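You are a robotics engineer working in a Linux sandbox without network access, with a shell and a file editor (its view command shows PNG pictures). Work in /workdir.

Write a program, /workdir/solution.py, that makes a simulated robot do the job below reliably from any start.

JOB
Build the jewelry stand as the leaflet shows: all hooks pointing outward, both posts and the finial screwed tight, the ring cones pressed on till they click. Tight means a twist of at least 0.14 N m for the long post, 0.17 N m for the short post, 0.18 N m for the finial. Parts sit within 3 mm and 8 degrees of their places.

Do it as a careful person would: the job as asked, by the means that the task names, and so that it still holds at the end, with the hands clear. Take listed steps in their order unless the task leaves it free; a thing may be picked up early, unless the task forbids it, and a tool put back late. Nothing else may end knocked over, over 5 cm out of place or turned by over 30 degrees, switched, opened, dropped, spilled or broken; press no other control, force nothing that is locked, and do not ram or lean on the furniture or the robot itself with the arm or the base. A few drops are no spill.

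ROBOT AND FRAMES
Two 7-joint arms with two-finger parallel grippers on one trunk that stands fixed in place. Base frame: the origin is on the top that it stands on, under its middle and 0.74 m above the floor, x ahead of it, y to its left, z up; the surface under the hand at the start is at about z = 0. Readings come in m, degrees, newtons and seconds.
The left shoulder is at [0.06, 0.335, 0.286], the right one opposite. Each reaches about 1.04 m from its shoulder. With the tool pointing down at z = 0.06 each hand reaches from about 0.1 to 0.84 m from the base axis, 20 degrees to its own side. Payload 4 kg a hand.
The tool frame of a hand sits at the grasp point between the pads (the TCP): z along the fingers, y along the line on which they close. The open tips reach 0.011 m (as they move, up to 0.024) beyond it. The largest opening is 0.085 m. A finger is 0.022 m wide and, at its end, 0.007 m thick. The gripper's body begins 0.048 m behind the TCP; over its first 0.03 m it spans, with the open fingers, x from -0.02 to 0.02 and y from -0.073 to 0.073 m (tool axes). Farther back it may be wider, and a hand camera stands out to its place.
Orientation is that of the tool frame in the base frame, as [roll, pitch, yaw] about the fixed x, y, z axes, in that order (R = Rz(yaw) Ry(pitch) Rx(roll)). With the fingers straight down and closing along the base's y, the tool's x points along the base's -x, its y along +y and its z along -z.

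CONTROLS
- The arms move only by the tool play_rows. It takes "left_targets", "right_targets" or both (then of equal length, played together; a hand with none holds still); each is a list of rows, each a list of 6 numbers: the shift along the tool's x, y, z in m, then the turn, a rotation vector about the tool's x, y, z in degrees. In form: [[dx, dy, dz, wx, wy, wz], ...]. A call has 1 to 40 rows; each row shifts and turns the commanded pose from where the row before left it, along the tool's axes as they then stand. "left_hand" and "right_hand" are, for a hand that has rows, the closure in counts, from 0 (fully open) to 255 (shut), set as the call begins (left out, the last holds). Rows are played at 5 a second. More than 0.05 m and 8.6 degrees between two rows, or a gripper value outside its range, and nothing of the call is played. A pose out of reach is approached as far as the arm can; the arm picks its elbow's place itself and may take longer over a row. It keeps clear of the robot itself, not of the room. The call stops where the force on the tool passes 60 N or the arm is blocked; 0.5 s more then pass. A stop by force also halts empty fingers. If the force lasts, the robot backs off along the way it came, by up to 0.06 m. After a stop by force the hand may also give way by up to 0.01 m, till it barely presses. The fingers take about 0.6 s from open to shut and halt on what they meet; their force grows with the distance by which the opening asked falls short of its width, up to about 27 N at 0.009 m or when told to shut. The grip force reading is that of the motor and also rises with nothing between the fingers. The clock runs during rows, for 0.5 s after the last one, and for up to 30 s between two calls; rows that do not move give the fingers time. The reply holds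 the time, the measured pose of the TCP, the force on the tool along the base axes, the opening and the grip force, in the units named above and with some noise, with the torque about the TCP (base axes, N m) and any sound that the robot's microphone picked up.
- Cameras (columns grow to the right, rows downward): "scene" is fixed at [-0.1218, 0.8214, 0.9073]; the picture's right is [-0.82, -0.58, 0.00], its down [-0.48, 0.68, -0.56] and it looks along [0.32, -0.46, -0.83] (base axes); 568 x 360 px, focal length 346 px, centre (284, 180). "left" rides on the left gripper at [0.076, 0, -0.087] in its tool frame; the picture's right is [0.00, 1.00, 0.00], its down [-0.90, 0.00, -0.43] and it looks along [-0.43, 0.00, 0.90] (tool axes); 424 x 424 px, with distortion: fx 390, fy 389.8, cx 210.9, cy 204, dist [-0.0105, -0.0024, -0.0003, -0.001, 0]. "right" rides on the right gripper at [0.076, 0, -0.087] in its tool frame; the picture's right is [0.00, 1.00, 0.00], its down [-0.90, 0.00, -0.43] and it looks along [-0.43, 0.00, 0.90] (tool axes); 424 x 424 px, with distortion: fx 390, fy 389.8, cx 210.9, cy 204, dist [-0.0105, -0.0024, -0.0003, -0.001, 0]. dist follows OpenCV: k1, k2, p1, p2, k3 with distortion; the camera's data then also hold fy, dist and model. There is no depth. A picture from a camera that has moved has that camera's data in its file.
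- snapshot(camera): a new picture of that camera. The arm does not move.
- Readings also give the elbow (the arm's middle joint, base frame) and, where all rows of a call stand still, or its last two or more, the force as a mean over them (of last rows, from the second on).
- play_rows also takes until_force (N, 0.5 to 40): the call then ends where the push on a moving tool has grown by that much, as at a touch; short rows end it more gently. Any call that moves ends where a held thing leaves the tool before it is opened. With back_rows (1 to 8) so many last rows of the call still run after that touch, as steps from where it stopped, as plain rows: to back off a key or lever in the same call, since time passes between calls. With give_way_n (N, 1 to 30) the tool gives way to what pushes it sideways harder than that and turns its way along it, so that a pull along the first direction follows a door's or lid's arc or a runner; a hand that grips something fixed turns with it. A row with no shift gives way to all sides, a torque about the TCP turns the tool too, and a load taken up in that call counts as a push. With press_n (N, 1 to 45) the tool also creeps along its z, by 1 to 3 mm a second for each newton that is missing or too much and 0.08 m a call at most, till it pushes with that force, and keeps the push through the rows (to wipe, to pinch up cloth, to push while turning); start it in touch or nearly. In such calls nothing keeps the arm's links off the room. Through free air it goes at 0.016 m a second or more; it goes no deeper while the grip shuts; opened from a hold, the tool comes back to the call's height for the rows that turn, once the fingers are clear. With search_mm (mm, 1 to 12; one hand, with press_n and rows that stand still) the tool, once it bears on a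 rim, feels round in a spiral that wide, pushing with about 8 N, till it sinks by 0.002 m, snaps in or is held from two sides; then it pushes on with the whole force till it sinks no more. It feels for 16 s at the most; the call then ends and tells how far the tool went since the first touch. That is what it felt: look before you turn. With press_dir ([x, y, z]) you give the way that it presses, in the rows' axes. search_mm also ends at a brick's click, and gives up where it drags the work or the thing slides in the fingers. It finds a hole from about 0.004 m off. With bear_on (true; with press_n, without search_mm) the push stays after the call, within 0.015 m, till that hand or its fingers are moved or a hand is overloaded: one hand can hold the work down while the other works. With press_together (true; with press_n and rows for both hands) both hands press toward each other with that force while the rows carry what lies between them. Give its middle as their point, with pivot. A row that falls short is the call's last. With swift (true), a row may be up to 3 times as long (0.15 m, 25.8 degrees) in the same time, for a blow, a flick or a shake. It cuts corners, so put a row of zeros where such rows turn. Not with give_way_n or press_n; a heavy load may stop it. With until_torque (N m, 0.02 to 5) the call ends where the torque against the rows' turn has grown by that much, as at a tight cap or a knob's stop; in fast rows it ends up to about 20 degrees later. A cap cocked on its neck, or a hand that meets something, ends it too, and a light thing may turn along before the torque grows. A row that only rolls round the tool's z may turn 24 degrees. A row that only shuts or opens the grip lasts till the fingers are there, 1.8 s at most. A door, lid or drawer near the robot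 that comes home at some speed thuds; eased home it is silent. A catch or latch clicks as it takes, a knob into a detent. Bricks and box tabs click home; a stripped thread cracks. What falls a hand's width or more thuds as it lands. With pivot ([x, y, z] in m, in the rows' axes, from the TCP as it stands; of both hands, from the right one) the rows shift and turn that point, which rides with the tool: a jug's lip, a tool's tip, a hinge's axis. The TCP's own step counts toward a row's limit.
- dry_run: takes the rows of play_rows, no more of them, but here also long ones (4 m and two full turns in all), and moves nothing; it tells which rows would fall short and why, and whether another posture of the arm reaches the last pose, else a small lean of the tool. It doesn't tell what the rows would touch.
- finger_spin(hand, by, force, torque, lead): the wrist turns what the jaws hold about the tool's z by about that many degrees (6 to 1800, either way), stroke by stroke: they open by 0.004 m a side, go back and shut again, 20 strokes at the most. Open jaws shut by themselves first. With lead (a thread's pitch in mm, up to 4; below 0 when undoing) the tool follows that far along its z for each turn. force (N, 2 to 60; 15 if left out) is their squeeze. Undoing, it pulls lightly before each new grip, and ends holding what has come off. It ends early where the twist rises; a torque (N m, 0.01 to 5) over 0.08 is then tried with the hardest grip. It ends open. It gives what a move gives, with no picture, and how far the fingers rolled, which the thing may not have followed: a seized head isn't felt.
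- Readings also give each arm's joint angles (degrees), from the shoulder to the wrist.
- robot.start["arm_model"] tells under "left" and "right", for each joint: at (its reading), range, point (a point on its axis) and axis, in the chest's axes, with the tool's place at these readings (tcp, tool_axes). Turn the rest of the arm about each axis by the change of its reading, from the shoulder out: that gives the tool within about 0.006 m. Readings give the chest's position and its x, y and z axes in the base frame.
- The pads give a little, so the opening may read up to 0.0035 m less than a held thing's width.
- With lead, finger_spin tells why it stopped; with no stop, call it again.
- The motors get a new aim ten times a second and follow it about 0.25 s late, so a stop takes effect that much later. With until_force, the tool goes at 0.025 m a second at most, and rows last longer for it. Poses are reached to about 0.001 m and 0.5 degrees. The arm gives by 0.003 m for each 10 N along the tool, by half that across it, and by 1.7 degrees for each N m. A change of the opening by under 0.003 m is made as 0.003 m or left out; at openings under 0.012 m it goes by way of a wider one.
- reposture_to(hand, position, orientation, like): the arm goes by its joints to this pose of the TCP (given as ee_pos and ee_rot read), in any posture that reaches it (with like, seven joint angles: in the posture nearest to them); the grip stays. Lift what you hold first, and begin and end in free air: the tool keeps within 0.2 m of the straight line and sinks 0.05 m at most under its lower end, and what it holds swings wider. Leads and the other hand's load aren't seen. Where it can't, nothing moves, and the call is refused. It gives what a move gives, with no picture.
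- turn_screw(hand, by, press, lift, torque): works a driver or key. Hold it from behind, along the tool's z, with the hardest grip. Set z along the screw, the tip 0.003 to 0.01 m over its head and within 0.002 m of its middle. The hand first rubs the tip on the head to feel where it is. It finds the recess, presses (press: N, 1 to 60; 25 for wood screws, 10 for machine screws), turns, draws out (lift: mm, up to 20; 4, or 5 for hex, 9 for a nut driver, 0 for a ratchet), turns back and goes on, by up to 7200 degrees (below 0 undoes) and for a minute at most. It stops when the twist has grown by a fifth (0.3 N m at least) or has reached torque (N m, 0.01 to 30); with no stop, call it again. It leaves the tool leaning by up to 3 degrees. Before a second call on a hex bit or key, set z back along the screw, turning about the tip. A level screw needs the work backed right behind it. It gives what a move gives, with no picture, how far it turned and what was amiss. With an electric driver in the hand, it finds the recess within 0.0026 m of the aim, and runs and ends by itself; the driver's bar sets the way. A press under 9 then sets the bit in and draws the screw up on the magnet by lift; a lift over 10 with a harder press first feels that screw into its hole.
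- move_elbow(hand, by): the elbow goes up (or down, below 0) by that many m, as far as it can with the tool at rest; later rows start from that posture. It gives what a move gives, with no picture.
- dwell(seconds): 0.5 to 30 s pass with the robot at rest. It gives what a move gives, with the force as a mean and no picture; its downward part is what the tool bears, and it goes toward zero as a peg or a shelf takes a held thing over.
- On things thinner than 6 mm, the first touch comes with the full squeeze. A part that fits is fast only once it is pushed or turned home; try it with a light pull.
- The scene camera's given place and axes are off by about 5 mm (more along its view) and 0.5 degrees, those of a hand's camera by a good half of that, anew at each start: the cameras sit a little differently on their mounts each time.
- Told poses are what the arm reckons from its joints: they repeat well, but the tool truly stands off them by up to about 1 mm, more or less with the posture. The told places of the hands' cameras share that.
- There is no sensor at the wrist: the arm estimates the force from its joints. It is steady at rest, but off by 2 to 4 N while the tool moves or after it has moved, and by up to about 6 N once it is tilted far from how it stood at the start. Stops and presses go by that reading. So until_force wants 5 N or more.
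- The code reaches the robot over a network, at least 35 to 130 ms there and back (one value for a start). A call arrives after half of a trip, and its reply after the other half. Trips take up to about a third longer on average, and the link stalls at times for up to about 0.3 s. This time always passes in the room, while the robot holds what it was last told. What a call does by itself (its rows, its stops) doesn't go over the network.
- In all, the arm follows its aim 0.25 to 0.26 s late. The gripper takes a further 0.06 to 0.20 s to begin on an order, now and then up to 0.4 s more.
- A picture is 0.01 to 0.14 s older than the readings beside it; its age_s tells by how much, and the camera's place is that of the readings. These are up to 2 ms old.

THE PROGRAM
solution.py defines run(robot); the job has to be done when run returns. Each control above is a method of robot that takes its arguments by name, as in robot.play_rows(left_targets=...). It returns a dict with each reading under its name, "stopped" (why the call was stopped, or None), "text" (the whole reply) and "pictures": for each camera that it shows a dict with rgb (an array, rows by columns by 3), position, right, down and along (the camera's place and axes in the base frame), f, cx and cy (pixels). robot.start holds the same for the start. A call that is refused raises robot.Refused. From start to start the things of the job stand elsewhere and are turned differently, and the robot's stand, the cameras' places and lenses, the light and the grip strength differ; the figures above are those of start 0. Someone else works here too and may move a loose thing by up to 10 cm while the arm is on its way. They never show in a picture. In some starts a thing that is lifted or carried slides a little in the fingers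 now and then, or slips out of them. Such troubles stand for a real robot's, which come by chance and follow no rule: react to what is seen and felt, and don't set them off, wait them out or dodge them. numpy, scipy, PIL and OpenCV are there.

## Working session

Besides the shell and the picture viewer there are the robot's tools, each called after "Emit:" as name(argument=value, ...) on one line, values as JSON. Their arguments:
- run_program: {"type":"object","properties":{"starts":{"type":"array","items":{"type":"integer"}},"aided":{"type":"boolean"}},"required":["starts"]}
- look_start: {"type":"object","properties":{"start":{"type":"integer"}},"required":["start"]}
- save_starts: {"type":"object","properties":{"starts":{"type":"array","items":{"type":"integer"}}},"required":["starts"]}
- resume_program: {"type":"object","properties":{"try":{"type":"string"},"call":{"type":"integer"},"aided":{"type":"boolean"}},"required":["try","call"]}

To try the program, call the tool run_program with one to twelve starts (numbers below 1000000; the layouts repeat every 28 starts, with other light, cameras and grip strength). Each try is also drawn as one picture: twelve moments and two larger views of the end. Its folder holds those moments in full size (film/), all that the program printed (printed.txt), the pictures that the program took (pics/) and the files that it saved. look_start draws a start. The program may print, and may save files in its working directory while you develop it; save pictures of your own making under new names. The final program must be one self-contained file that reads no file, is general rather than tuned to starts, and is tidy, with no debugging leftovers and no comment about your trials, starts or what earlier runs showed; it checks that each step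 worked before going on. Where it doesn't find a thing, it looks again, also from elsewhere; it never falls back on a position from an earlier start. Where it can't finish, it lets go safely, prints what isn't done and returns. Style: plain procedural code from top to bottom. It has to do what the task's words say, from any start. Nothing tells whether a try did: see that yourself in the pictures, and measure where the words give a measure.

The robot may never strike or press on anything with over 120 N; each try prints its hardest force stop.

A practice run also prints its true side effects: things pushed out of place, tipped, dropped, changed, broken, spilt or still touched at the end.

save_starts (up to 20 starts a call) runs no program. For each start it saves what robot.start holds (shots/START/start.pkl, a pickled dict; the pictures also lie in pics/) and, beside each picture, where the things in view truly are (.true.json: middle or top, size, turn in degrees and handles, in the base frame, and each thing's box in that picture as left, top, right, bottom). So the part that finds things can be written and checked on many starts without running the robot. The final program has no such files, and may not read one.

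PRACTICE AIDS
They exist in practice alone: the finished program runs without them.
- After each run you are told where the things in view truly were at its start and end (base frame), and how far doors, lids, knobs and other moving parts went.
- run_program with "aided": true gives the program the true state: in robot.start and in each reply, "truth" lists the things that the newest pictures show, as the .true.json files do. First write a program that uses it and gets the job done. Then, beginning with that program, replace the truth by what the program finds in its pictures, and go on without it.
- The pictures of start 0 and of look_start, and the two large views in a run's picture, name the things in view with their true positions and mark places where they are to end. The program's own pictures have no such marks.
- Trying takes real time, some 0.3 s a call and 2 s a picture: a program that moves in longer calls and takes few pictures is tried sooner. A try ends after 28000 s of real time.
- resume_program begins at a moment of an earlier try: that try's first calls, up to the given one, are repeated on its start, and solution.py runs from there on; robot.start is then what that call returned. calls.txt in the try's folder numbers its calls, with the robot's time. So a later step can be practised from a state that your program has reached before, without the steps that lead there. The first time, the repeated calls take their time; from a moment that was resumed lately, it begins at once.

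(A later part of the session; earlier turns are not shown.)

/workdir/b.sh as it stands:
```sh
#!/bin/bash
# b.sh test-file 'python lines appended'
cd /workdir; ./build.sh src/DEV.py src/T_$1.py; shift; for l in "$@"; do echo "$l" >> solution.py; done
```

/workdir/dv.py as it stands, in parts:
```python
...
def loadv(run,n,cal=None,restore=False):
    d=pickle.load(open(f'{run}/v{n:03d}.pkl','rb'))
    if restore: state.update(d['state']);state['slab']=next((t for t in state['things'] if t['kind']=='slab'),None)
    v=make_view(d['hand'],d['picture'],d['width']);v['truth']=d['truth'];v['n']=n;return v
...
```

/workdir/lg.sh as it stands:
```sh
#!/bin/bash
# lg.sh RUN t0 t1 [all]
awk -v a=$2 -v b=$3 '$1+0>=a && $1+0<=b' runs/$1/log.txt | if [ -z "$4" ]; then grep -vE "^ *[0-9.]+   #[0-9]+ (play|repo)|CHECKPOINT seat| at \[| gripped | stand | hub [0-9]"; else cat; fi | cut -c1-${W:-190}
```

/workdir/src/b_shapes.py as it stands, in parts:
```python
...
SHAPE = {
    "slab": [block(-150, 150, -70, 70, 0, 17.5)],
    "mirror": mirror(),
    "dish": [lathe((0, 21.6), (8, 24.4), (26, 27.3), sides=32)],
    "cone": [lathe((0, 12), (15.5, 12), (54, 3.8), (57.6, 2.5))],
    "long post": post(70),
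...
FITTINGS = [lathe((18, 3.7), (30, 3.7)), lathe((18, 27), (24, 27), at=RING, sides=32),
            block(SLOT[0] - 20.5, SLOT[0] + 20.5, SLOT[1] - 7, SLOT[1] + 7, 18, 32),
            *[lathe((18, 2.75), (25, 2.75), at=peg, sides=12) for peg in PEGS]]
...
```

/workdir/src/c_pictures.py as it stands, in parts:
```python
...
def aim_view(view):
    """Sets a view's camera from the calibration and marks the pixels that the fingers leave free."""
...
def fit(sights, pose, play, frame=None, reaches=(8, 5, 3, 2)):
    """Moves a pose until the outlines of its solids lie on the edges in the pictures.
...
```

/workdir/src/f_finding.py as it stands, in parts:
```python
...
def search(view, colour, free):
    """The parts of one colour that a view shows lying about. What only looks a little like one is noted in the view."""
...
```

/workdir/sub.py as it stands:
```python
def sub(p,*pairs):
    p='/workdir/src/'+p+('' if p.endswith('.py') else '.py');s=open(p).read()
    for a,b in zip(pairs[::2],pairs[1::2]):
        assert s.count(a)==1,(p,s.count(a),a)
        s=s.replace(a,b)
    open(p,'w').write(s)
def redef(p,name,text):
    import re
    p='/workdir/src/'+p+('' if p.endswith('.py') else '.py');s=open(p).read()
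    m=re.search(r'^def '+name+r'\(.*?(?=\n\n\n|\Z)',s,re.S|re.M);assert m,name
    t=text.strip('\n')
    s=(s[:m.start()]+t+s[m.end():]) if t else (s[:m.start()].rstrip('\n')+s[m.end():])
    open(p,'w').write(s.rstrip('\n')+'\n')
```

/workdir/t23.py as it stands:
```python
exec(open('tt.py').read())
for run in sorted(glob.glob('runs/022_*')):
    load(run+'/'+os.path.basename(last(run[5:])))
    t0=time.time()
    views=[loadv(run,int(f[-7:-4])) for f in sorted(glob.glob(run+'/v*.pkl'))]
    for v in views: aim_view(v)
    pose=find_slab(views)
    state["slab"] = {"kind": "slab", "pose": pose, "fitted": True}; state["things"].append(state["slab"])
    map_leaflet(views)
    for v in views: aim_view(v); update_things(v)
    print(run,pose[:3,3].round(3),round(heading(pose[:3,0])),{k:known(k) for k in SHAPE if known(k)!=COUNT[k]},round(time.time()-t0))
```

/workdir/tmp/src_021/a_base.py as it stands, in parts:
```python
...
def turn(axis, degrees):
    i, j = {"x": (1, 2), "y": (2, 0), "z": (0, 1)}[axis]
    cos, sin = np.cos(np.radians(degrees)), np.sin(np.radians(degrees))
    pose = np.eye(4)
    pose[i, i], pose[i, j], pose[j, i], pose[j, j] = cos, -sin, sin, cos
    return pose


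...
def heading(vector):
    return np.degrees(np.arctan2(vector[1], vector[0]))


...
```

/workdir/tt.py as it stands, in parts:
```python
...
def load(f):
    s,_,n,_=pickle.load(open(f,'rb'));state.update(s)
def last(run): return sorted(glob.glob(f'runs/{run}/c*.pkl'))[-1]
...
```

View /workdir/tmp/a.png

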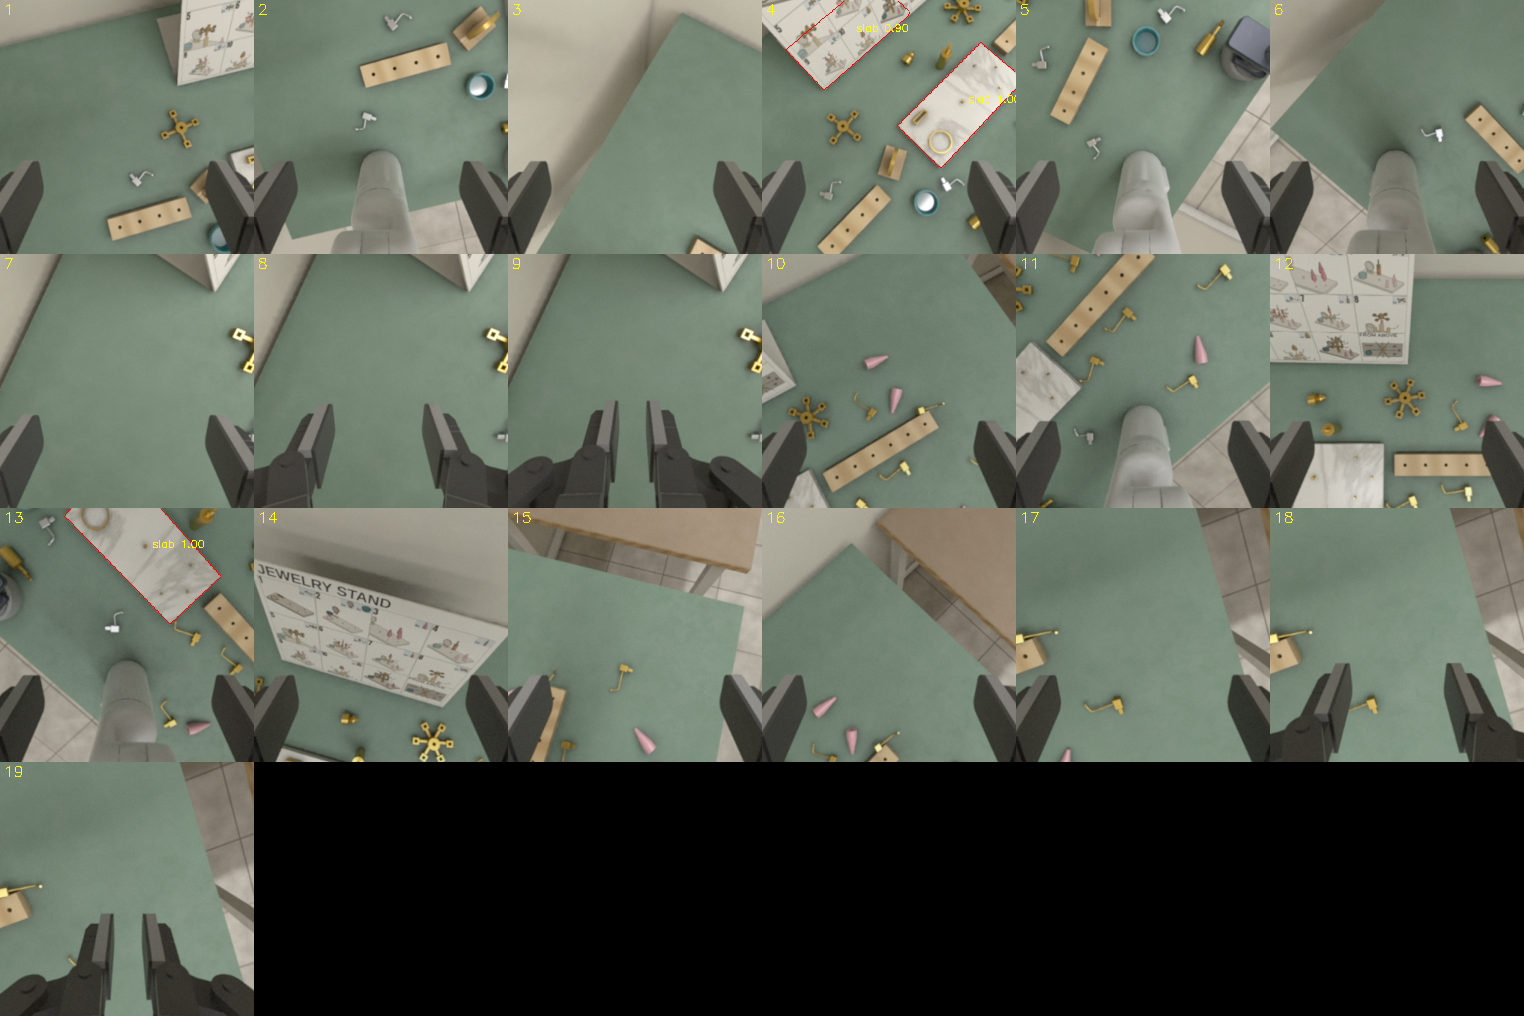

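```bash
cd /workdir && cat src/c_pictures.py | sed -n 1,212p
```

```text
# ---------------------------------------------------------------- pictures

def ramp(values, low, high):
    return np.clip((values - low) / (high - low), 0, 1).astype(np.float32)


def disc(radius):
    return cv2.getStructuringElement(cv2.MORPH_ELLIPSE, (2 * int(radius) + 1,) * 2)


def tidy(mask, radius):
    """A mask without its specks and thin streaks."""
    return cv2.morphologyEx(mask.astype(np.uint8), cv2.MORPH_OPEN, disc(max(1, radius)))


def table_tint(camera, tint, light):
    """The table's tint and brightness in this camera: those of the greenest large area seen lately."""
    smooth = cv2.blur(tint, (9, 9))
    green = -smooth.sum(2) / 2
    level = np.percentile(green[(light > 25) & (np.abs(smooth[..., 0] - smooth[..., 1]) < 0.2)], 92)
    chosen = (np.abs(green - level) < 0.04) & (np.abs(smooth[..., 0] - smooth[..., 1]) < 0.2)
    if (level > 0.11 and chosen.mean() > 0.15) or camera not in state["table tint"]:
        middle = np.median(smooth[chosen], 0) if level > 0.11 else np.array([-0.2, -0.17])
        chosen = np.linalg.norm(smooth - middle, axis=2) < 0.06
        state["table tint"][camera] = (np.median(smooth[chosen], 0), np.median(light[chosen])) if chosen.any() else (middle, 100)
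    return state["table tint"][camera]


def told_eye(picture):
    return make_pose(picture["position"], Rotation.from_matrix(np.array([picture["right"], picture["down"], picture["along"]]).T).as_matrix())


def make_view(camera, picture, width=None):
    """A straightened picture with its camera and, for each colour of the job, every pixel's share of it."""
    lens = np.array([[picture["f"], 0, picture["cx"]], [0, picture.get("fy", picture["f"]), picture["cy"]], [0, 0, 1]])
    rgb = cv2.undistort(np.array(picture["rgb"], np.uint8), lens, np.array(picture.get("dist", np.zeros(5)))).astype(np.float32)
    soft = cv2.GaussianBlur(rgb, (0, 0), 0.7) + 3
    tint = np.log(soft[..., [0, 2]] / soft[..., 1:2])
    middle, level = table_tint(camera, tint, soft[..., 1])
    red, blue, light = tint[..., 0] - middle[0], tint[..., 1] - middle[1], soft[..., 1] / level
    view = {"camera": camera, "rgb": rgb, "lens": lens, "told": told_eye(picture), "width": width, "light": light, "oddities": [],
            "shades": np.log(rgb + 0.25 * level),
            "table": ramp(np.hypot(red, blue), 0.14, 0.07),
            "brass": ramp(blue, -0.1, -0.4) * ramp(-blue - 0.8 * red, -0.06, 0.08),
            "wood": ramp(red, 0.22, 0.32) * ramp(blue, 0.0, -0.08) * ramp(-blue - 0.8 * red, 0.08, -0.04),
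            "pink": ramp(red, 0.24, 0.4) * ramp(blue, -0.05, 0.05),
            "teal": ramp(red, -0.06, -0.22),
            "marble": ramp(red, 0.04, 0.14) * ramp(blue, -0.16, -0.04) * ramp(red, 0.42, 0.32),
            "finger": ramp(red, 0.04, 0.16) * ramp(blue, -0.3, -0.1) * ramp(light, 1.7, 1.3)}
    size = 0.001 * lens[0, 0] / view["told"][2, 3]
    pale = tidy(sum(view[colour] for colour in ("table", "wood", "brass", "pink", "teal")) < 0.5, 2 * size)
    view["pale"] = tidy(cv2.morphologyEx(tidy(pale, 6 * size), cv2.MORPH_CLOSE, disc(7 * size)), 22 * size)
    view["pale"] = cv2.dilate(view["pale"], disc(11 * size)) & pale | view["pale"]
    others = view["pale"] | tidy(view["wood"] > 0.5, 3 * size) | tidy(view["pink"] + view["teal"] > 0.5, 2 * size)
    view["silver"] = ramp(np.hypot(np.maximum(red, 0), blue), 0.06, 0.17) * (1 - cv2.dilate(others, disc(3)))
    aim_view(view)
    return view


def aim_view(view):
    """Sets a view's camera from the calibration and marks the pixels that the fingers leave free."""
    camera = view["camera"]
    view["eye"] = view["told"] @ state["mount error"].get(camera, np.eye(4))
    view["free"] = np.ones(view["rgb"].shape[:2], np.uint8)
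    if view["width"] is not None:
        view["tool"] = view["told"] @ inverse(state["mount"][camera])
        fingers = silhouette(view, placed(pads(view["width"]) + finger_links(view["width"]), view["tool"]))
        view["free"] = 1 - cv2.dilate(fingers, disc(3 if camera in state["mount error"] else 20))
    view["slab"] = silhouette(view, placed(SHAPE["slab"], state["slab"]["pose"]) if state["slab"] else [])
    view["metal"] = np.maximum(view["brass"], view["silver"] * (1 - cv2.dilate(view["slab"], disc(4))))


def project(view, points):
    local = (points - view["eye"][:3, 3]) @ view["eye"][:3, :3]
    return local[:, :2] / np.maximum(local[:, 2:], 0.01) * np.diag(view["lens"])[:2] + view["lens"][:2, 2]


def back_project(view, pixels, height):
    """Where the rays through some pixels meet a level plane."""
    pixels = np.atleast_2d(pixels)
    rays = np.c_[(pixels - view["lens"][:2, 2]) / np.diag(view["lens"])[:2], np.ones(len(pixels))] @ view["eye"][:3, :3].T
    return view["eye"][:3, 3] + rays * (height - view["eye"][2, 3]) / np.minimum(rays[:, 2:], -0.01)


def paint(outlines, size):
    mask = np.zeros(size, np.uint8)
    for outline in outlines:
        cv2.fillConvexPoly(mask, cv2.convexHull(np.round(outline.clip(-9000, 9000) * 16).astype(np.int32)), 1, shift=4)
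    return mask


def silhouette(view, solids):
    return paint([project(view, solid) for solid in solids], view["free"].shape)


def pick_pixels(image, pixels):
    """The values of an image at whole pixels, and zero outside it."""
    column, row = np.round(pixels).astype(int).T
    inside = (column >= 0) & (column < image.shape[1]) & (row >= 0) & (row < image.shape[0])
    return np.where(inside, image[row.clip(0, image.shape[0] - 1), column.clip(0, image.shape[1] - 1)], 0)


def sample(image, pixels):
    return cv2.remap(image, pixels.astype(np.float32), None, cv2.INTER_LINEAR, borderMode=cv2.BORDER_REPLICATE)


def contour(view, solids, free):
    """Points along the outline that some solids show in a view, with their pixels, outward normals and the share in sight."""
    flats, points, normals = [project(view, solid) for solid in solids], [], []
    for solid, flat in zip(solids, flats):
        first = cv2.convexHull(flat.astype(np.float32), returnPoints=False).ravel()
        second = np.roll(first, -1)
        sides = flat[second] - flat[first]
        lengths = np.linalg.norm(sides, axis=1) + 1e-9
        ends = np.r_[0, np.cumsum(lengths)]
        along = np.linspace(0, ends[-1], int(np.clip(ends[-1] / 2, 4, 400)) + 2)[1:-1]
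        side = np.searchsorted(ends, along) - 1
        part = ((along - ends[side]) / lengths[side])[:, None]
        points.append(solid[first[side]] * (1 - part) + solid[second[side]] * part)
        normals.append(sides[side, ::-1] * [1, -1] / lengths[side, None])
    points, normals = np.vstack(points), np.vstack(normals)
    pixels = project(view, points)
    covered = paint([2 * flat + 0.5 for flat in flats], 2 * np.array(free.shape))
    outer = sum(pick_pixels(covered, 2 * (pixels + step * normals) + 0.5) for step in (1.2, 3)) == 0
    seen = outer & (pick_pixels(free, pixels + 3 * normals) > 0) & (pick_pixels(free, pixels - 2 * normals) > 0)
    return points[seen], pixels[seen], normals[seen], seen.sum() / max(1, outer.sum())


def creases(view, box, free):
    """Points along those edges of a box that show inside its outline, with their pixels and normals."""
    ray = view["eye"][:3, 3] - box
    corner = np.argmin(np.linalg.norm(ray, axis=1))
    edges = np.array([box[corner ^ bit] - box[corner] for bit in (1, 2, 4)])
    facing = -edges @ ray[corner] > 0.2 * np.linalg.norm(edges, axis=1) * np.linalg.norm(ray[corner])
    found = [np.zeros((0, 7))]
    for axis in np.flatnonzero(np.roll(facing, 1) & np.roll(facing, -1)):
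        side = np.diff(project(view, box[corner] + np.outer([0, 1], edges[axis])), axis=0)[0]
        points = box[corner] + np.outer(np.linspace(0.1, 0.9, int(np.linalg.norm(side) / 2.5) + 1), edges[axis])
        found.append(np.c_[points, project(view, points), np.tile(side[::-1] * [1, -1] / (np.linalg.norm(side) + 1e-9), (len(points), 1))])
    found = np.vstack(found)
    return np.split(found[pick_pixels(free, found[:, 3:5]) > 0], [3, 5], axis=1)


def find_sharp_edges(view, pixels, normals, reach):
    """How far along each normal there is a sharp edge of any colour that runs the right way, and whether there is one."""
    steps, tangents = np.arange(-reach - 1.5, reach + 1.51, 0.5), normals[:, None, ::-1] * [1, -1]
    strips = [sample(view["shades"], pixels[:, None] + steps[:, None] * normals[:, None] + side * tangents) for side in (-1.5, 0, 1.5)]
    profile = sum(strips) / 3
    across = np.linalg.norm(profile[:, 4:] - profile[:, :-4], axis=2)
    along = np.linalg.norm(strips[0] - strips[2], axis=2)[:, 2:-2]
    peaks = (across[:, 1:-1] >= np.maximum(across[:, :-2], across[:, 2:])) & (across[:, 1:-1] > np.maximum(along[:, 1:-1], 0.12))
    merit = peaks * np.minimum(across[:, 1:-1], 0.5) * (1 - 0.5 * (steps[3:-3] / reach) ** 2)
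    rows, best = np.arange(len(pixels)), merit.argmax(1)
    before, peak, after = [across[rows, best + offset] for offset in range(3)]
    return steps[3:-3][best] + np.clip(0.25 * (after - before) / (2 * peak - before - after + 1e-6), -0.3, 0.3), peaks.any(1)


def find_edges(view, colour, pixels, normals, reach):
    """How far along each normal the colour ends, and whether it does end there."""
    if colour == "sharp":
        return find_sharp_edges(view, pixels, normals, reach)
    steps = np.arange(-reach - 3, reach + 3.01, 0.5)
    shares = sample(view[colour], pixels[:, None] + steps[:, None] * normals[:, None])
    sums = np.cumsum(np.c_[np.zeros(len(shares)), shares], 1)
    at = np.arange(6, len(steps) - 6)
    drop = (sums[:, at] - sums[:, at - 4] - sums[:, at + 5] + sums[:, at + 1]) / 4
    best = np.argmax(drop * (1 - 0.3 * (steps[at] / reach) ** 2), 1)
    rough, fine = steps[at][best], np.arange(-2.5, 2.51, 0.5)
    colours = sample(view["rgb"], pixels[:, None] + (rough[:, None] + fine)[..., None] * normals[:, None])
    change = colours[:, :3].mean(1) - colours[:, -3:].mean(1)
    slopes = np.maximum(np.einsum("nsc,nc->ns", colours[:, :-2] - colours[:, 2:], change), 0) ** 2 + 1e-9
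    return rough + (slopes * fine[1:-1]).sum(1) / slopes.sum(1), drop.max(1) > 0.22


def fit(sights, pose, play, frame=None, reaches=(8, 5, 3, 2)):
    """Moves a pose until the outlines of its solids lie on the edges in the pictures.

    A sight is a view, a colour, solids and a mask of the usable pixels. The play tells how far the pose may be off, in
    millimetres along and degrees about the axes of the frame (by default level axes at the pose).
    Returns the pose, the share of the outline in sight that matches, and the share that is in sight."""
    frame = shift(*pose[:3, 3]) if frame is None else frame
    play = np.r_[np.array(play[:3]) / 1000, np.radians(play[3:])]
    local, twist = inverse(frame) @ pose, np.zeros(6)
    for reach in (*reaches, 0):
        pose = frame @ twist_pose(twist) @ local
        centre = frame[:3, 3] + frame[:3, :3] @ twist[:3]
        slopes, misses, total, shown = [np.zeros((0, 6))], [np.zeros(0)], 0, []
        for view, colour, solids, free in sights:
            points, pixels, normals, share = contour(view, placed(solids, pose), free)
            if colour == "sharp" and any(solids is SHAPE[kind] for kind in HOOKS):
                points, pixels, normals = map(np.vstack, zip((points, pixels, normals), creases(view, apply(pose, HOOK_BLOCK), free)))
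            total += len(points)
            shown.append(share)
            if len(points):
                miss, found = find_edges(view, colour, pixels, normals, reach or 2)
                points, pixels, normals = points[found], pixels[found], normals[found]
                pull = np.array([((project(view, points + 1e-5 * axis) - pixels) * normals).sum(1) for axis in np.eye(3)]).T / 1e-5
                slopes.append(np.c_[pull @ frame[:3, :3], np.cross(points - centre, pull) @ frame[:3, :3]] * play)
                misses.append(miss[found])
        slopes, misses, step = np.vstack(slopes), np.concatenate(misses), np.zeros(6)
        if not reach:
            return pose, (np.abs(misses) < 1.3).sum() / max(total, 8), max(shown)
        for _ in range(4):
            weights = 1 / (1 + ((misses - slopes @ step) / max(0.5, reach / 4)) ** 2)
            step = np.linalg.solve(slopes.T @ (slopes * weights[:, None]) + 2 * np.eye(6), slopes.T @ (weights * misses) - 2 * twist / play)
        twist = twist + step * play


def best_fit(sights, guesses, *options):
    return max([fit(sights, guess, *options) for guess in guesses], key=lambda result: result[1])
```

```bash
cd /workdir && cat > t25.py <<'EOF'
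exec(open('tt.py').read())
for run in sorted(glob.glob('runs/022_*')):
    load(last(run[5:]))
    views=[loadv(run,int(f[-7:-4])) for f in sorted(glob.glob(run+'/v*.pkl'))]
    for view in views:
        aim_view(view); view['oddities']=[]
        for thing in search(view, "marble", view["free"]):
            out=[]
            for yaw in (0, 180):
                sights = [(view, "marble", SHAPE["slab"], view["free"]), (view, "brass", FITTINGS, view["free"])]
                pose = fit(sights, thing["pose"] @ turn("z", yaw), (6, 6, 0.2, 0.2, 0.2, 5))[0]
                _, match, shown = fit(sights[1:], pose, (1, 1, 0.2, 0.2, 0.2, 0.5), reaches=(2,))
                _, m2, _ = fit([(view,'sharp',FITTINGS,view['free'])], pose, (1, 1, 0.2, 0.2, 0.2, 0.5), reaches=(2,))
                out.append((round(heading(pose[:3,0])),round(float(match),2),round(float(m2),2),round(float(shown),2)))
            print(run[9:],view['n'],thing['pose'][:2,3].round(2),round(thing['shown'],2),out)
EOF
python t25.py
```

```text
start0 2 [0.29 0.25] 0.82 [(90, 0.08, 0.14, 1.0), (-90, 0.68, 0.92, 0.87)]
start0 3 [0.29 0.25] 0.94 [(90, 0.07, 0.08, 1.0), (-90, 0.97, 0.93, 1.0)]
start0 5 [0.11 1.07] 0.59 [(0, 0.0, 0.0, 0.63), (-180, 0.0, 0.0, 0.75)]
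start0 6 [0.29 0.25] 0.46 [(90, 0.47, 0.39, 0.27), (-90, 0.95, 0.98, 0.83)]
start0 8 [0.29 0.25] 0.57 [(90, 0.12, 0.12, 0.87), (-90, 0.68, 0.98, 0.38)]
start1 2 [0.29 0.25] 0.83 [(90, 0.09, 0.13, 1.0), (-90, 0.76, 0.98, 0.89)]
start1 3 [0.29 0.25] 0.95 [(90, 0.09, 0.12, 1.0), (-90, 0.97, 0.95, 1.0)]
start1 6 [0.62 0.34] 0.56 [(90, 0.0, 0.36, 1.0), (-90, 0.05, 0.31, 1.0)]
start1 8 [0.7  0.12] 0.54 [(177, 0.0, 0.05, 0.28), (-3, 0.02, 0.25, 0.79)]
start1 8 [0.29 0.25] 0.57 [(90, 0.14, 0.15, 0.87), (-90, 0.9, 0.97, 0.38)]
start1 12 [ 0.85 -0.16] 0.49 [(90, 0.0, 0.0, 0.37), (-90, 0.0, 0.0, 0.31)]
start10 2 [ 0.24 -0.  ] 0.46 [(90, 0.19, 0.19, 0.15), (-90, 0.54, 0.79, 0.71)]
start10 3 [ 0.57 -0.03] 0.56 [(91, 0.0, 0.25, 1.0), (-89, 0.0, 0.2, 1.0)]
start10 3 [0.24 0.  ] 0.64 [(90, 0.0, 0.04, 0.5), (-90, 0.21, 0.91, 0.8)]
start10 7 [ 0.57 -0.02] 0.7 [(91, 0.0, 0.17, 1.0), (-89, 0.0, 0.25, 1.0)]
start10 7 [0.24 0.  ] 0.93 [(90, 0.08, 0.14, 1.0), (-90, 0.49, 0.79, 1.0)]
start10 12 [ 0.66 -0.23] 0.48 [(-179, 0.0, 0.08, 0.8), (1, 0.0, 0.26, 0.94)]
start10 13 [ 0.24 -0.  ] 0.47 [(90, 0.01, 0.05, 0.71), (-90, 1.0, 1.0, 0.13)]
start2 1 [ 0.64 -0.08] 0.68 [(90, 0.0, 0.26, 0.36), (-90, 0.0, 0.16, 0.85)]
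start2 4 [0.09 0.66] 0.46 [(180, 0.0, 0.0, 0.48), (0, 0.0, 0.01, 0.61)]
start2 5 [ 0.28 -0.15] 0.91 [(90, 0.13, 0.16, 0.97), (-90, 0.69, 0.93, 1.0)]
start2 11 [ 0.29 -0.14] 0.5 [(90, 0.03, 0.04, 0.74), (-90, 0.97, 0.97, 0.19)]
start2 13 [ 0.28 -0.15] 0.71 [(90, 0.1, 0.15, 0.87), (-90, 1.0, 0.99, 0.47)]
start2 17 [ 0.28 -0.15] 0.83 [(90, 0.09, 0.15, 1.0), (-90, 0.67, 0.95, 0.9)]
start22 1 [0.7  0.18] 0.52 [(2, 0.0, 0.18, 0.58), (-178, 0.0, 0.11, 0.49)]
start22 2 [ 0.63 -0.02] 0.62 [(92, 0.0, 0.23, 0.87), (-88, 0.0, 0.17, 1.0)]
start22 2 [0.7  0.21] 0.46 [(12, 0.0, 0.16, 1.0), (-168, 0.0, 0.07, 0.86)]
start22 2 [0.29 0.05] 0.86 [(90, 0.09, 0.16, 0.8), (-90, 0.55, 0.8, 0.94)]
start22 3 [0.29 0.05] 0.47 [(90, 0.17, 0.17, 0.13), (-90, 0.93, 0.93, 0.73)]
start22 7 [0.29 0.05] 1.0 [(90, 0.09, 0.13, 1.0), (-90, 0.69, 0.77, 1.0)]
start22 8 [0.29 0.05] 0.75 [(90, 0.09, 0.12, 0.94), (-90, 0.55, 0.99, 0.68)]
start3 1 [0.85 0.45] 0.5 [(90, 0.0, 0.0, 0.51), (-90, 0.0, 0.0, 0.28)]
start3 2 [0.36 0.07] 0.86 [(4, 0.42, 0.95, 0.81), (-176, 0.11, 0.15, 1.0)]
start3 6 [0.36 0.07] 0.75 [(4, 0.21, 0.71, 0.5), (-176, 0.06, 0.11, 0.83)]
start3 7 [0.36 0.07] 1.0 [(4, 0.84, 0.99, 1.0), (-176, 0.09, 0.16, 1.0)]
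start7 3 [0.24 0.1 ] 0.7 [(90, 0.16, 0.2, 0.52), (-90, 0.96, 0.87, 0.87)]
start7 6 [0.57 0.22] 0.53 [(92, 0.0, 0.28, 1.0), (-88, 0.05, 0.18, 1.0)]
start7 6 [0.24 0.1 ] 0.68 [(90, 0.09, 0.17, 0.49), (-90, 0.62, 0.98, 0.82)]
start7 7 [0.24 0.1 ] 0.7 [(90, 0.12, 0.16, 0.83), (-90, 0.96, 0.99, 0.96)]
start7 7 [-0.19  0.15] 0.49 [(90, 0.0, 0.04, 0.57), (-90, 0.0, 0.1, 0.69)]
start7 16 [0.65 0.01] 0.55 [(-178, 0.0, 0.25, 0.83), (2, 0.01, 0.26, 1.0)]
start7 16 [0.24 0.1 ] 0.82 [(90, 0.12, 0.13, 1.0), (-90, 0.91, 0.97, 0.95)]
start9 4 [ 0.62 -0.09] 0.48 [(89, 0.0, 0.22, 0.74), (-91, 0.0, 0.16, 0.88)]
start9 4 [ 0.29 -0.15] 0.93 [(90, 0.09, 0.13, 1.0), (-90, 0.44, 0.71, 1.0)]
start9 13 [ 0.29 -0.15] 0.71 [(90, 0.08, 0.12, 0.87), (-90, 0.46, 1.0, 0.49)]
```

```bash
cd /workdir && python - <<'EOF'
from sub import *
redef('f_finding','find_slab','''
def find_slab(views):
    """The slab's pose; its fittings tell which way round it lies."""
    best = (0.5, None)
    for view in views:
        for thing in search(view, "marble", view["free"]):
            for yaw in (0, 180):
                sights = [(view, "marble", SHAPE["slab"], view["free"]), (view, "brass", FITTINGS, view["free"])]
                pose = fit(sights, thing["pose"] @ turn("z", yaw), (6, 6, 0.2, 0.2, 0.2, 5))[0]
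                _, match, shown = fit([(view, "sharp", FITTINGS, view["free"])], pose, (1, 1, 0.2, 0.2, 0.2, 0.5), reaches=(2,))
                best = max(best, (match * min(1, 0.4 + shown * thing["shown"]), pose), key=lambda option: option[0])
    return best[1]
''')
EOF
sed -i "s/sorted(glob.glob('runs\/022_\*'))/sys.argv[1:]/" t23.py; python t23.py runs/022_start9 runs/022_start10; ./b.sh a
```

```text
runs/022_start9 [ 0.287 -0.15   0.   ] -90 {} 25
runs/022_start10 [0.241 0.    0.   ] -90 {} 24
1969 solution.py
```

Emit:
run_program(starts=[0,2,9,1], aided=true)

```text
start 0: the program ran to its end; ended at 1863 s after 715 calls; force stops 0; side effects: none; picture: runs/023_start0/film.png
truly, at the start (base frame, m): marble slab middle [0.29, 0.25, 0.016], turned -90.0 degrees; earring dish middle [0.132, 0.675, 0.013], turned -169.0 degrees; two-sided mirror middle [0.369, 0.499, 0.041], turned -87.0 degrees; six-way hub middle [0.46, 0.276, 0.013], turned -48.0 degrees; long hook middle [0.39, -0.033, 0.007], turned -126.0 degrees; long hook middle [0.508, 0.093, 0.007], turned 133.0 degrees; long hook middle [0.411, -0.163, 0.007], turned 1.0 degrees; four-way hub middle [0.47, 0.625, 0.013], turned 163.0 degrees; short hook middle [0.338, 0.62, 0.007], turned 101.0 degrees; short hook middle [0.231, 0.755, 0.007], turned 95.0 degrees; short hook middle [0.244, 0.452, 0.007], turned -80.0 degrees; short hook middle [0.591, 0.5, 0.007], turned -21.0 degrees; ring cone middle [0.243, 0.037, 0.008], turned -134.0 degrees; ring cone middle [0.163, 0.281, 0.008], turned 9.0 degrees; ring cone middle [0.115, -0.003, 0.008], turned -116.0 degrees; long post middle [0.472, 0.167, 0.054], turned -111.0 degrees
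truly, at the end (base frame, m): marble slab middle [0.29, 0.25, 0.016], turned -90.0 degrees; earring dish middle [0.262, 0.358, 0.031], turned 107.0 degrees; two-sided mirror middle [0.336, 0.35, 0.059], turned -90.0 degrees; six-way hub middle [0.29, 0.25, 0.101], turned -29.0 degrees; long hook middle [0.234, 0.215, 0.108], turned -148.0 degrees; long hook middle [0.289, 0.316, 0.108], turned 91.0 degrees; long hook middle [0.346, 0.285, 0.108], turned 32.0 degrees; long hook middle [0.233, 0.282, 0.108], turned 151.0 degrees; four-way hub middle [0.29, 0.25, 0.167], turned 87.0 degrees; short hook middle [0.346, 0.247, 0.174], turned -2.0 degrees; short hook middle [0.288, 0.194, 0.174], turned -93.0 degrees; short hook middle [0.294, 0.306, 0.174], turned 86.0 degrees; short hook middle [0.235, 0.253, 0.174], turned 177.0 degrees; ring cone middle [0.29, 0.125, 0.047], turned 107.0 degrees; ring cone middle [0.25, 0.16, 0.047], turned 93.0 degrees; long post middle [0.29, 0.25, 0.072], turned -99.0 degrees
[] 1863 1804

start 2: the program ran to its end; ended at 3054 s after 1382 calls; force stops 0; side effects: none; picture: runs/023_start2/film.png
truly, at the start (base frame, m): marble slab middle [0.285, -0.148, 0.016], turned -90.0 degrees; earring dish middle [0.146, 0.033, 0.013], turned -146.0 degrees; two-sided mirror middle [0.318, 0.07, 0.041], turned -101.0 degrees; six-way hub middle [0.495, -0.368, 0.013], turned -84.0 degrees; long hook middle [0.125, -0.125, 0.007], turned 32.0 degrees; long hook middle [0.442, -0.141, 0.007], turned 123.0 degrees; long hook middle [0.136, -0.2, 0.007], turned -9.0 degrees; long hook middle [0.172, -0.574, 0.007], turned -71.0 degrees; long hook middle [0.512, -0.48, 0.007], turned -128.0 degrees; long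 hook middle [0.161, -0.376, 0.007], turned -158.0 degrees; four-way hub middle [0.5, 0.173, 0.013], turned 76.0 degrees; short hook middle [0.351, 0.216, 0.007], turned 142.0 degrees; ring cone middle [0.406, -0.273, 0.008], turned 98.0 degrees; ring cone middle [0.149, -0.344, 0.008], turned -69.0 degrees; ring cone middle [0.247, -0.554, 0.008], turned -38.0 degrees; long post middle [0.482, -0.217, 0.054], turned -85.0 degrees
truly, at the end (base frame, m): marble slab middle [0.282, -0.15, 0.016], turned -90.0 degrees; earring dish middle [0.254, -0.041, 0.031], turned 180.0 degrees; six-way hub middle [0.282, -0.15, 0.101], turned -31.0 degrees; long hook middle [0.34, -0.117, 0.108], turned 30.0 degrees; long hook middle [0.224, -0.181, 0.107], turned -151.0 degrees; long hook middle [0.34, -0.184, 0.106], turned -31.0 degrees; long hook middle [0.225, -0.115, 0.106], turned 148.0 degrees; long hook middle [0.281, -0.217, 0.106], turned -91.0 degrees; four-way hub middle [0.282, -0.151, 0.167], turned -119.0 degrees; short hook middle [0.317, -0.133, 0.025], turned -89.0 degrees; short hook middle [0.166, -0.069, 0.015], turned 8.0 degrees; short hook middle [0.178, -0.05, 0.023], turned -41.0 degrees; ring cone middle [0.242, -0.24, 0.047], turned 98.0 degrees; ring cone middle [0.282, -0.275, 0.047], turned 3.0 degrees; ring cone middle [0.322, -0.24, 0.047], turned 76.0 degrees; long post middle [0.282, -0.15, 0.072], turned -74.0 degrees
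['short hook', 'finial'] 3054 2649

start 9: the program ran to its end; ended at 3859 s after 1627 calls; force stops 0; side effects: none; picture: runs/023_start9/film.png
truly, at the start (base frame, m): marble slab middle [0.29, -0.15, 0.016], turned -90.0 degrees; earring dish middle [0.193, 0.08, 0.013], turned -102.0 degrees; six-way hub middle [0.462, -0.349, 0.013], turned 40.0 degrees; long hook middle [0.341, -0.601, 0.009], turned -103.0 degrees; long hook middle [0.421, -0.469, 0.007], turned 25.0 degrees; long hook middle [0.256, -0.459, 0.007], turned 93.0 degrees; long hook middle [0.229, -0.341, 0.007], turned 112.0 degrees; long hook middle [0.179, -0.651, 0.007], turned 87.0 degrees; long hook middle [0.064, -0.457, 0.007], turned 76.0 degrees; four-way hub middle [0.448, 0.092, 0.013], turned 98.0 degrees; short hook middle [0.178, 0.333, 0.007], turned 146.0 degrees; ring cone middle [0.098, -0.539, 0.008], turned -76.0 degrees; ring cone middle [0.396, -0.54, 0.008], turned 137.0 degrees; ring cone middle [0.501, -0.553, 0.008], turned -95.0 degrees; long post middle [0.393, -0.19, 0.054], turned -106.0 degrees; short post middle [0.083, 0.007, 0.013], turned -95.0 degrees
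truly, at the end (base frame, m): marble slab middle [0.29, -0.15, 0.016], turned -90.0 degrees; earring dish middle [0.262, -0.042, 0.031], turned -95.0 degrees; two-sided mirror middle [0.339, -0.05, 0.059], turned -90.0 degrees; six-way hub middle [0.29, -0.149, 0.101], turned 100.0 degrees; long hook middle [0.228, -0.127, 0.108], turned 160.0 degrees; long hook middle [0.301, -0.215, 0.106], turned -80.0 degrees; long hook middle [0.239, -0.192, 0.108], turned -140.0 degrees; long hook middle [0.278, -0.084, 0.106], turned 100.0 degrees; long hook middle [0.352, -0.173, 0.106], turned -20.0 degrees; long hook middle [0.339, -0.106, 0.108], turned 43.0 degrees; four-way hub middle [0.29, -0.15, 0.167], turned 87.0 degrees; short hook middle [0.286, -0.206, 0.174], turned -93.0 degrees; short hook middle [0.345, -0.153, 0.174], turned -3.0 degrees; short hook middle [0.294, 0.005, 0.017], turned 92.0 degrees; short hook middle [0.293, -0.094, 0.174], turned 87.0 degrees; ring cone middle [0.33, -0.24, 0.047], turned 39.0 degrees
['short hook'] 3859 3435

start 1: the program ran to its end; ended at 1681 s after 625 calls; force stops 0; side effects: none; picture: runs/023_start1/film.png
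truly, at the start (base frame, m): marble slab middle [0.29, 0.25, 0.016], turned -90.0 degrees; earring dish middle [0.422, 0.292, 0.013], turned -12.0 degrees; two-sided mirror middle [0.361, 0.458, 0.041], turned -99.0 degrees; six-way hub middle [0.453, 0.01, 0.013], turned -70.0 degrees; long hook middle [0.158, 0.261, 0.007], turned 105.0 degrees; long hook middle [0.366, -0.278, 0.007], turned 108.0 degrees; long hook middle [0.311, -0.018, 0.02], turned -163.0 degrees; long hook middle [0.118, 0.034, 0.007], turned 159.0 degrees; long hook middle [0.365, -0.107, 0.007], turned 93.0 degrees; four-way hub middle [0.531, 0.571, 0.013], turned -84.0 degrees; short hook middle [0.357, 0.574, 0.007], turned 151.0 degrees; short hook middle [0.435, 0.562, 0.007], turned -145.0 degrees; short hook middle [0.38, 0.693, 0.007], turned -169.0 degrees; ring cone middle [0.486, 0.211, 0.008], turned 154.0 degrees; ring cone middle [0.056, 0.207, 0.008], turned 7.0 degrees; ring cone middle [0.504, -0.115, 0.008], turned 113.0 degrees
truly, at the end (base frame, m): marble slab middle [0.29, 0.25, 0.016], turned -90.0 degrees; earring dish middle [0.263, 0.358, 0.031], turned -1.0 degrees; two-sided mirror middle [0.336, 0.35, 0.059], turned -90.0 degrees; six-way hub middle [0.289, 0.251, 0.101], turned -28.0 degrees; long hook middle [0.292, 0.185, 0.108], turned -88.0 degrees; long hook middle [0.346, 0.287, 0.106], turned 32.0 degrees; long hook middle [0.231, 0.281, 0.108], turned 152.0 degrees; long hook middle [0.286, 0.317, 0.106], turned 92.0 degrees; long hook middle [0.233, 0.215, 0.106], turned -148.0 degrees; long hook middle [0.347, 0.22, 0.108], turned -28.0 degrees; four-way hub middle [0.289, 0.25, 0.167], turned -91.0 degrees; short hook middle [0.345, 0.249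, 0.174], turned -2.0 degrees; short hook middle [0.29, 0.306, 0.174], turned 90.0 degrees; short hook middle [0.234, 0.251, 0.174], turned 179.0 degrees; short hook middle [0.288, 0.194, 0.174], turned -91.0 degrees; ring cone middle [0.33, 0.16, 0.047], turned -40.0 degrees
[] 1681 1635
```

```bash
cd /workdir && for s in 0 1 2 9; do echo "== $s"; grep -E "TROUBLE|GAVE|TURN|ALIGN|HUBS|EXAMINED|SLAB|NO SNAP|TWIST" runs/023_start$s/log.txt | cut -c1-110 | awk '{k=$2 $3 $4 $5 $6 $7; if(k!=p)print; p=k}' | head -48; done
```

```text
== 0
  131.1 TROUBLE the dish slipped out of the fingers
  592.5 TWIST 0.26
  922.3 TROUBLE the long hook slipped out of the fingers
  926.1 TROUBLE there was no way to fit a long hook
 1023.4 ALIGN 2.5691
 1023.4 TURN 2.5691
 1044.2 ALIGN 0.4538
 1236.5 TWIST 0.26
 1332.8 TROUBLE the short hook slipped out of the fingers
 1531.5 EXAMINED short hook 0.6598 [-0.4367  0.4851 -0.2678  0.602   0.8588  0.013 ]
 1531.5 TROUBLE the short hook does not look as expected
 1563.9 ALIGN 6.0606
 1563.9 TURN 6.0606
 1583.1 ALIGN 0.4537
 1855.7 TWIST 0.26
 1858.8 HUBS [np.float64(-1.0000858315984544), np.float64(3.2702560571953683)]
== 1
  512.5 TWIST 0.26
  522.9 TROUBLE the six-way hub is not where it was
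  637.9 EXAMINED long hook 0.4741 [ 0.3469  0.3289  0.6323 -0.0138  0.6927  0.0211]
  637.9 TROUBLE the long hook does not look as expected
  704.4 EXAMINED long hook 0.8927 [ 0.0214  0.3357  0.1021 -0.0107  0.9945  0.0132]
  704.4 TROUBLE the long hook does not look as expected
  745.6 TROUBLE the long hook is not where it was
  906.9 ALIGN -4.9895
  906.9 TURN -4.9895
  927.2 ALIGN -0.2635
 1114.8 TWIST 0.26
 1331.7 ALIGN 3.0001
 1331.7 TURN 3.0001
 1350.5 ALIGN 0.4001
 1371.4 TROUBLE the right arm finds no clear way
 1673.8 TWIST 0.26
 1676.8 HUBS [np.float64(-2.5999010215104903), np.float64(-2.5494588216191687)]
== 2
  364.1 TROUBLE there was no way to fit a cone
  658.7 TWIST 0.26
  670.2 TROUBLE the six-way hub is not where it was
 1012.9 TROUBLE there is no room to grip the long hook
 1084.8 ALIGN 8.1029
 1084.8 TURN 8.1029
 1105.8 ALIGN 7.1132
 1105.8 TURN 7.1132
 1125.7 ALIGN 7.8042
 1125.7 TURN 7.8042
 1145.7 ALIGN 7.4434
 1145.7 TURN 7.4434
 1164.0 ALIGN 7.2681
 1164.0 TURN 7.2681
 1182.0 ALIGN 8.5379
 1182.0 TURN 8.5379
 1209.0 ALIGN 7.4577
 1209.0 TURN 7.4577
 1234.5 ALIGN 8.3755
 1234.5 TURN 8.3755
 1260.9 ALIGN 2.8225
 1455.0 TWIST 0.26
 1519.3 TROUBLE the short hook sits badly in the fingers
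 1653.4 TROUBLE the short hook did not stay in its seat
 1677.3 TROUBLE the short hook sits badly in the fingers
 1700.7 TROUBLE the short hook is not where it was
 1702.7 TROUBLE the short hook lies otherwise than expected
 1709.9 TROUBLE the short hook is not where it was
 1765.7 TROUBLE the short hook did not stay in its seat
 1788.6 EXAMINED short hook 0.755 [-0.7138  0.1077 -0.6987 -0.1244 -0.049   0.0078]
 1788.6 TROUBLE the short hook does not look as expected
 1806.0 TROUBLE the left arm finds no clear way
 1895.0 TROUBLE the short hook did not stay in its seat
 1923.1 EXAMINED short hook 0.513 [ 0.2962  0.3417  0.0591 -0.558   0.9533  0.0105]
 1937.1 EXAMINED short hook 0.643 [-0.9069  0.1829  0.3723 -0.0546  0.197   0.0093]
 1969.6 EXAMINED short hook 0.4376 [ 0.9871  0.2798 -0.0164  0.3055  0.1595 -0.    ]
 2003.7 TROUBLE the short hook did not stay in its seat
 2040.4 EXAMINED short hook 0 None
 2062.2 TROUBLE there was no way to fit a short hook
 2125.3 TROUBLE a short hook was missing
 2142.3 EXAMINED short hook 0 None
 2142.3 TROUBLE the short hook does not look as expected
 2168.4 EXAMINED short hook 0.4466 [-0.1482  0.2948  0.8298  0.1416 -0.538   0.0039]
 2177.3 EXAMINED short hook 0.2996 [ 0.1607  0.5804 -0.8724 -0.3     0.4616  0.0218]
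 2243.4 EXAMINED short hook 0.3376 [0.2088 0.2991 0.0441 0.3059 0.977  0.005 ]
 2253.4 EXAMINED short hook 0.408 [-0.0361  0.3376  0.5304 -0.3783  0.847   0.0102]
 2266.5 EXAMINED short hook 0 None
 2266.5 TROUBLE a short hook was missing
== 9
  335.7 TROUBLE the right arm finds no clear way
  549.7 TWIST 0.26
  570.3 TROUBLE the six-way hub sits badly in the fingers
  839.0 TROUBLE the long hook was not gripped well
  848.7 TROUBLE the long hook is not where it was
  894.0 TROUBLE the long hook lies otherwise than expected
  931.8 ALIGN -6.4222
  931.8 TURN -6.4222
  949.9 ALIGN -9.8643
  949.9 TURN -9.8643
  970.5 ALIGN -9.76
  970.5 TURN -9.76
  995.7 ALIGN -9.5609
  995.7 TURN -9.5609
 1019.2 ALIGN -9.6889
 1019.2 TURN -9.6889
 1038.2 ALIGN -10.2754
 1038.2 TURN -10.2754
 1057.5 ALIGN -10.0008
 1057.5 TURN -10.0008
 1076.6 ALIGN -9.8378
 1076.6 TURN -9.8378
 1095.4 ALIGN -9.959
 1095.4 TURN -9.959
 1116.0 ALIGN -10.3437
 1116.0 TURN -10.3437
 1141.5 ALIGN -9.5086
 1141.5 TURN -9.5086
 1164.6 ALIGN -9.565
 1164.6 TURN -9.565
 1183.6 ALIGN -10.4711
 1183.6 TURN -10.4711
 1203.0 ALIGN -9.4528
 1203.0 TURN -9.4528
 1222.8 ALIGN -10.0366
 1222.8 TURN -10.0366
 1241.5 ALIGN -9.6706
 1465.7 TWIST 0.26
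 1521.6 EXAMINED short hook 0.7744 [ 0.5653  0.1866  0.8249  0.3179 -0.0064  0.0098]
 1521.6 TROUBLE the short hook does not look as expected
 1544.6 TROUBLE the short hook sits badly in the fingers
 1828.3 TROUBLE the short hook did not stay in its seat
 1831.8 TROUBLE there was no way to fit a short hook
 1997.2 EXAMINED short hook 0.3049 [ 0.4513  0.2397  0.8924 -0.0498  0.0031  0.0011]
 2016.2 EXAMINED short hook 0 None
 2050.1 TROUBLE a short hook was missing
 2113.9 EXAMINED short hook 0.3169 [-0.0158  0.5687  0.5308 -0.2787 -0.8473  0.0098]
 2125.1 EXAMINED short hook 0.3627 [-0.2788  0.2946  0.4926  0.2345 -0.8244  0.0076]
```

```bash
cd /workdir && W=200 ./lg.sh 023_start9 931 970 all
```

```text
  931.8   #390 repost r  [0.3249, -0.1601, 0.2989] F [-0.7, 0.5, -1.0] w 0.0851 1.0 
  931.8   #391 picture 74 right
  931.8 hub 0.6511 0.833 [-0.0002  0.0003  0.    ] 0.2859
  931.8 stand 0.6123 0.8557 [-0.0015  0.0003 -0.0002] 0.4153
  931.8 hub 0.6342 0.8615 [ 0.0011 -0.0002 -0.    ] -0.5962
  931.8 sits long hook 0.9279 0.7984 stuck 0.9483 [ 0.0011 -0.0004  0.0011] 4.2471
  931.8 sits long hook 0.9101 0.781 stuck 0.8152 [ 0.     -0.0004  0.0024] 1.2339
  931.8 sits long hook 0.8273 0.7731 stuck 0.8624 [ 0.0007 -0.0002  0.001 ] 2.5667
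  931.8 sits long hook 0.6136 0.6452 stuck 0.663 [0.0005 0.0006 0.0023] 1.2439
  931.8 sits long hook 0.9192 0.7 stuck 0.9406 [0.0006 0.0001 0.0016] 3.6344
  931.8 sits long hook 0.8929 0.3248 stuck 0.8772 [ 0.0005 -0.0003  0.0012] 0.9675
  931.8 ALIGN -6.4222
  931.8 TURN -6.4222
  936.5   #392 repost r  [0.2871, -0.148, 0.1852] F [-0.2, -0.2, -0.9] w 0.0851 3.0 
  936.5   #393 picture 75 right
  936.5 hub 0.7865 0.7082 [ 0.0006 -0.0016  0.0001] 0.1929
  936.5 stand 0.7504 0.4576 [ 0.     -0.0001  0.0003] 0.1451
  936.5 hub 0.7878 0.6938 [-0.      0.0001  0.    ] -0.1007
  938.7   #394 play_r r {'hand': 156} [0.2876, -0.1497, 0.1549] F [-0.2, 0.5, -1.5] w 0.0332  
  941.0   #395 play_r r {'uforce': 10} [0.2881, -0.1499, 0.1255] F [-0.5, -0.3, 0.3] w 0.0332  
  942.0   #396 play_r r {'hand': 255} [0.2883, -0.1501, 0.1256] F [0.6, -2.3, 0.5] w 0.0249  
  942.0 gripped 0.0249 0.026 [ 0.0004  0.0008 -0.0003]
  943.0   #397 play_r r  [0.2881, -0.15, 0.1257] F [1.9, -2.3, 0.2] w 0.024  
  944.1   #398 play_r r {'hand': 160} [0.287, -0.1496, 0.1257] F [-0.9, -0.4, -0.7] w 0.0317  
  945.9   #399 play_r r  [0.2879, -0.1493, 0.186] F [-1.7, -0.4, 0.2] w 0.0317  
  947.2   #400 play_r r {'hand': 0} [0.2879, -0.1493, 0.1857] F [-1.7, -0.2, 0.4] w 0.0851  
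  947.2   #401 picture 76 right
  947.2 hub 0.4996 0.7349 [0.0002 0.0001 0.    ] 8.7709
  947.2 stand 0.5213 0.5097 [ 0.0002 -0.0002  0.0003] 0.2788
  947.2 hub 0.477 0.7267 [ 0.0002 -0.0001  0.    ] 0.3098
  947.2 CHECKPOINT short post 401
  949.9   #402 repost r  [0.3057, -0.1155, 0.2985] F [0.5, 1.4, 1.5] w 0.0851 5.0 
  949.9   #403 picture 77 right
  949.9 hub 0.623 0.8608 [ 0.0001 -0.0004  0.    ] 0.4114
  949.9 stand 0.7054 0.7198 [-0.0001 -0.0004  0.0001] -0.188
  949.9 hub 0.6154 0.8368 [ 0.0001  0.0003 -0.    ] 0.1584
  949.9 sits long hook 0.6462 0.4035 stuck 0.6508 [-0.0007  0.0006  0.002 ] 2.8047
  949.9 sits long hook 0.8796 0.8065 stuck 0.8727 [0.     0.0009 0.0016] 3.4335
  949.9 sits long hook 0.8605 0.7524 stuck 0.828 [0.0001 0.002  0.0047] 3.3504
  949.9 sits long hook 0.8205 0.8385 stuck 0.8707 [-0.0004  0.001   0.0038] 3.5604
  949.9 sits long hook 0.8846 0.768 stuck 0.8854 [0.0004 0.0003 0.0059] 1.8065
  949.9 sits long hook 0.8571 0.5433 stuck 0.9571 [0.0005 0.0007 0.0016] 6.2956
  949.9 ALIGN -9.8643
  949.9 TURN -9.8643
  953.2   #404 repost r  [0.288, -0.1505, 0.185] F [0.0, -1.1, 0.4] w 0.0851 3.0 
  953.2   #405 picture 78 right
  953.2 hub 0.5044 0.6997 [-0.0002  0.0005  0.    ] -0.6392
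  953.2 stand 0.5349 0.4425 [-0.     -0.      0.0003] -0.0164
  953.2 hub 0.5013 0.6883 [0. 0. 0.] 0.0128
  955.4   #406 play_r r {'hand': 156} [0.2882, -0.1498, 0.1555] F [0.0, 0.0, 2.0] w 0.0332  
  957.6   #407 play_r r {'uforce': 10} [0.2882, -0.1504, 0.1254] F [-0.8, 0.0, 0.6] w 0.0332  
  958.8   #408 play_r r {'hand': 255} [0.2882, -0.1504, 0.1253] F [-0.9, -0.2, 0.5] w 0.0253  
  958.8 gripped 0.0253 0.026 [-0.0001  0.0005  0.    ]
  959.8   #409 play_r r  [0.2884, -0.1504, 0.1253] F [-1.9, -0.1, -1.0] w 0.024  
  960.9   #410 play_r r {'hand': 158} [0.2884, -0.1504, 0.1253] F [-2.4, 0.2, -1.0] w 0.0328  
  962.7   #411 play_r r  [0.2881, -0.1501, 0.186] F [0.0, -0.1, 0.7] w 0.0328  
  964.0   #412 play_r r {'hand': 0} [0.2882, -0.15, 0.1857] F [0.1, 0.0, 0.5] w 0.0847  
  964.0   #413 picture 79 right
  964.0 hub 0.4961 0.7361 [ 0.0006 -0.0002  0.    ] 9.7673
  964.0 stand 0.5357 0.508 [-0.     -0.0001  0.0004] 0.0464
  964.0 hub 0.482 0.7241 [0.     0.0001 0.    ] -0.0831
  964.0 CHECKPOINT short post 413
```

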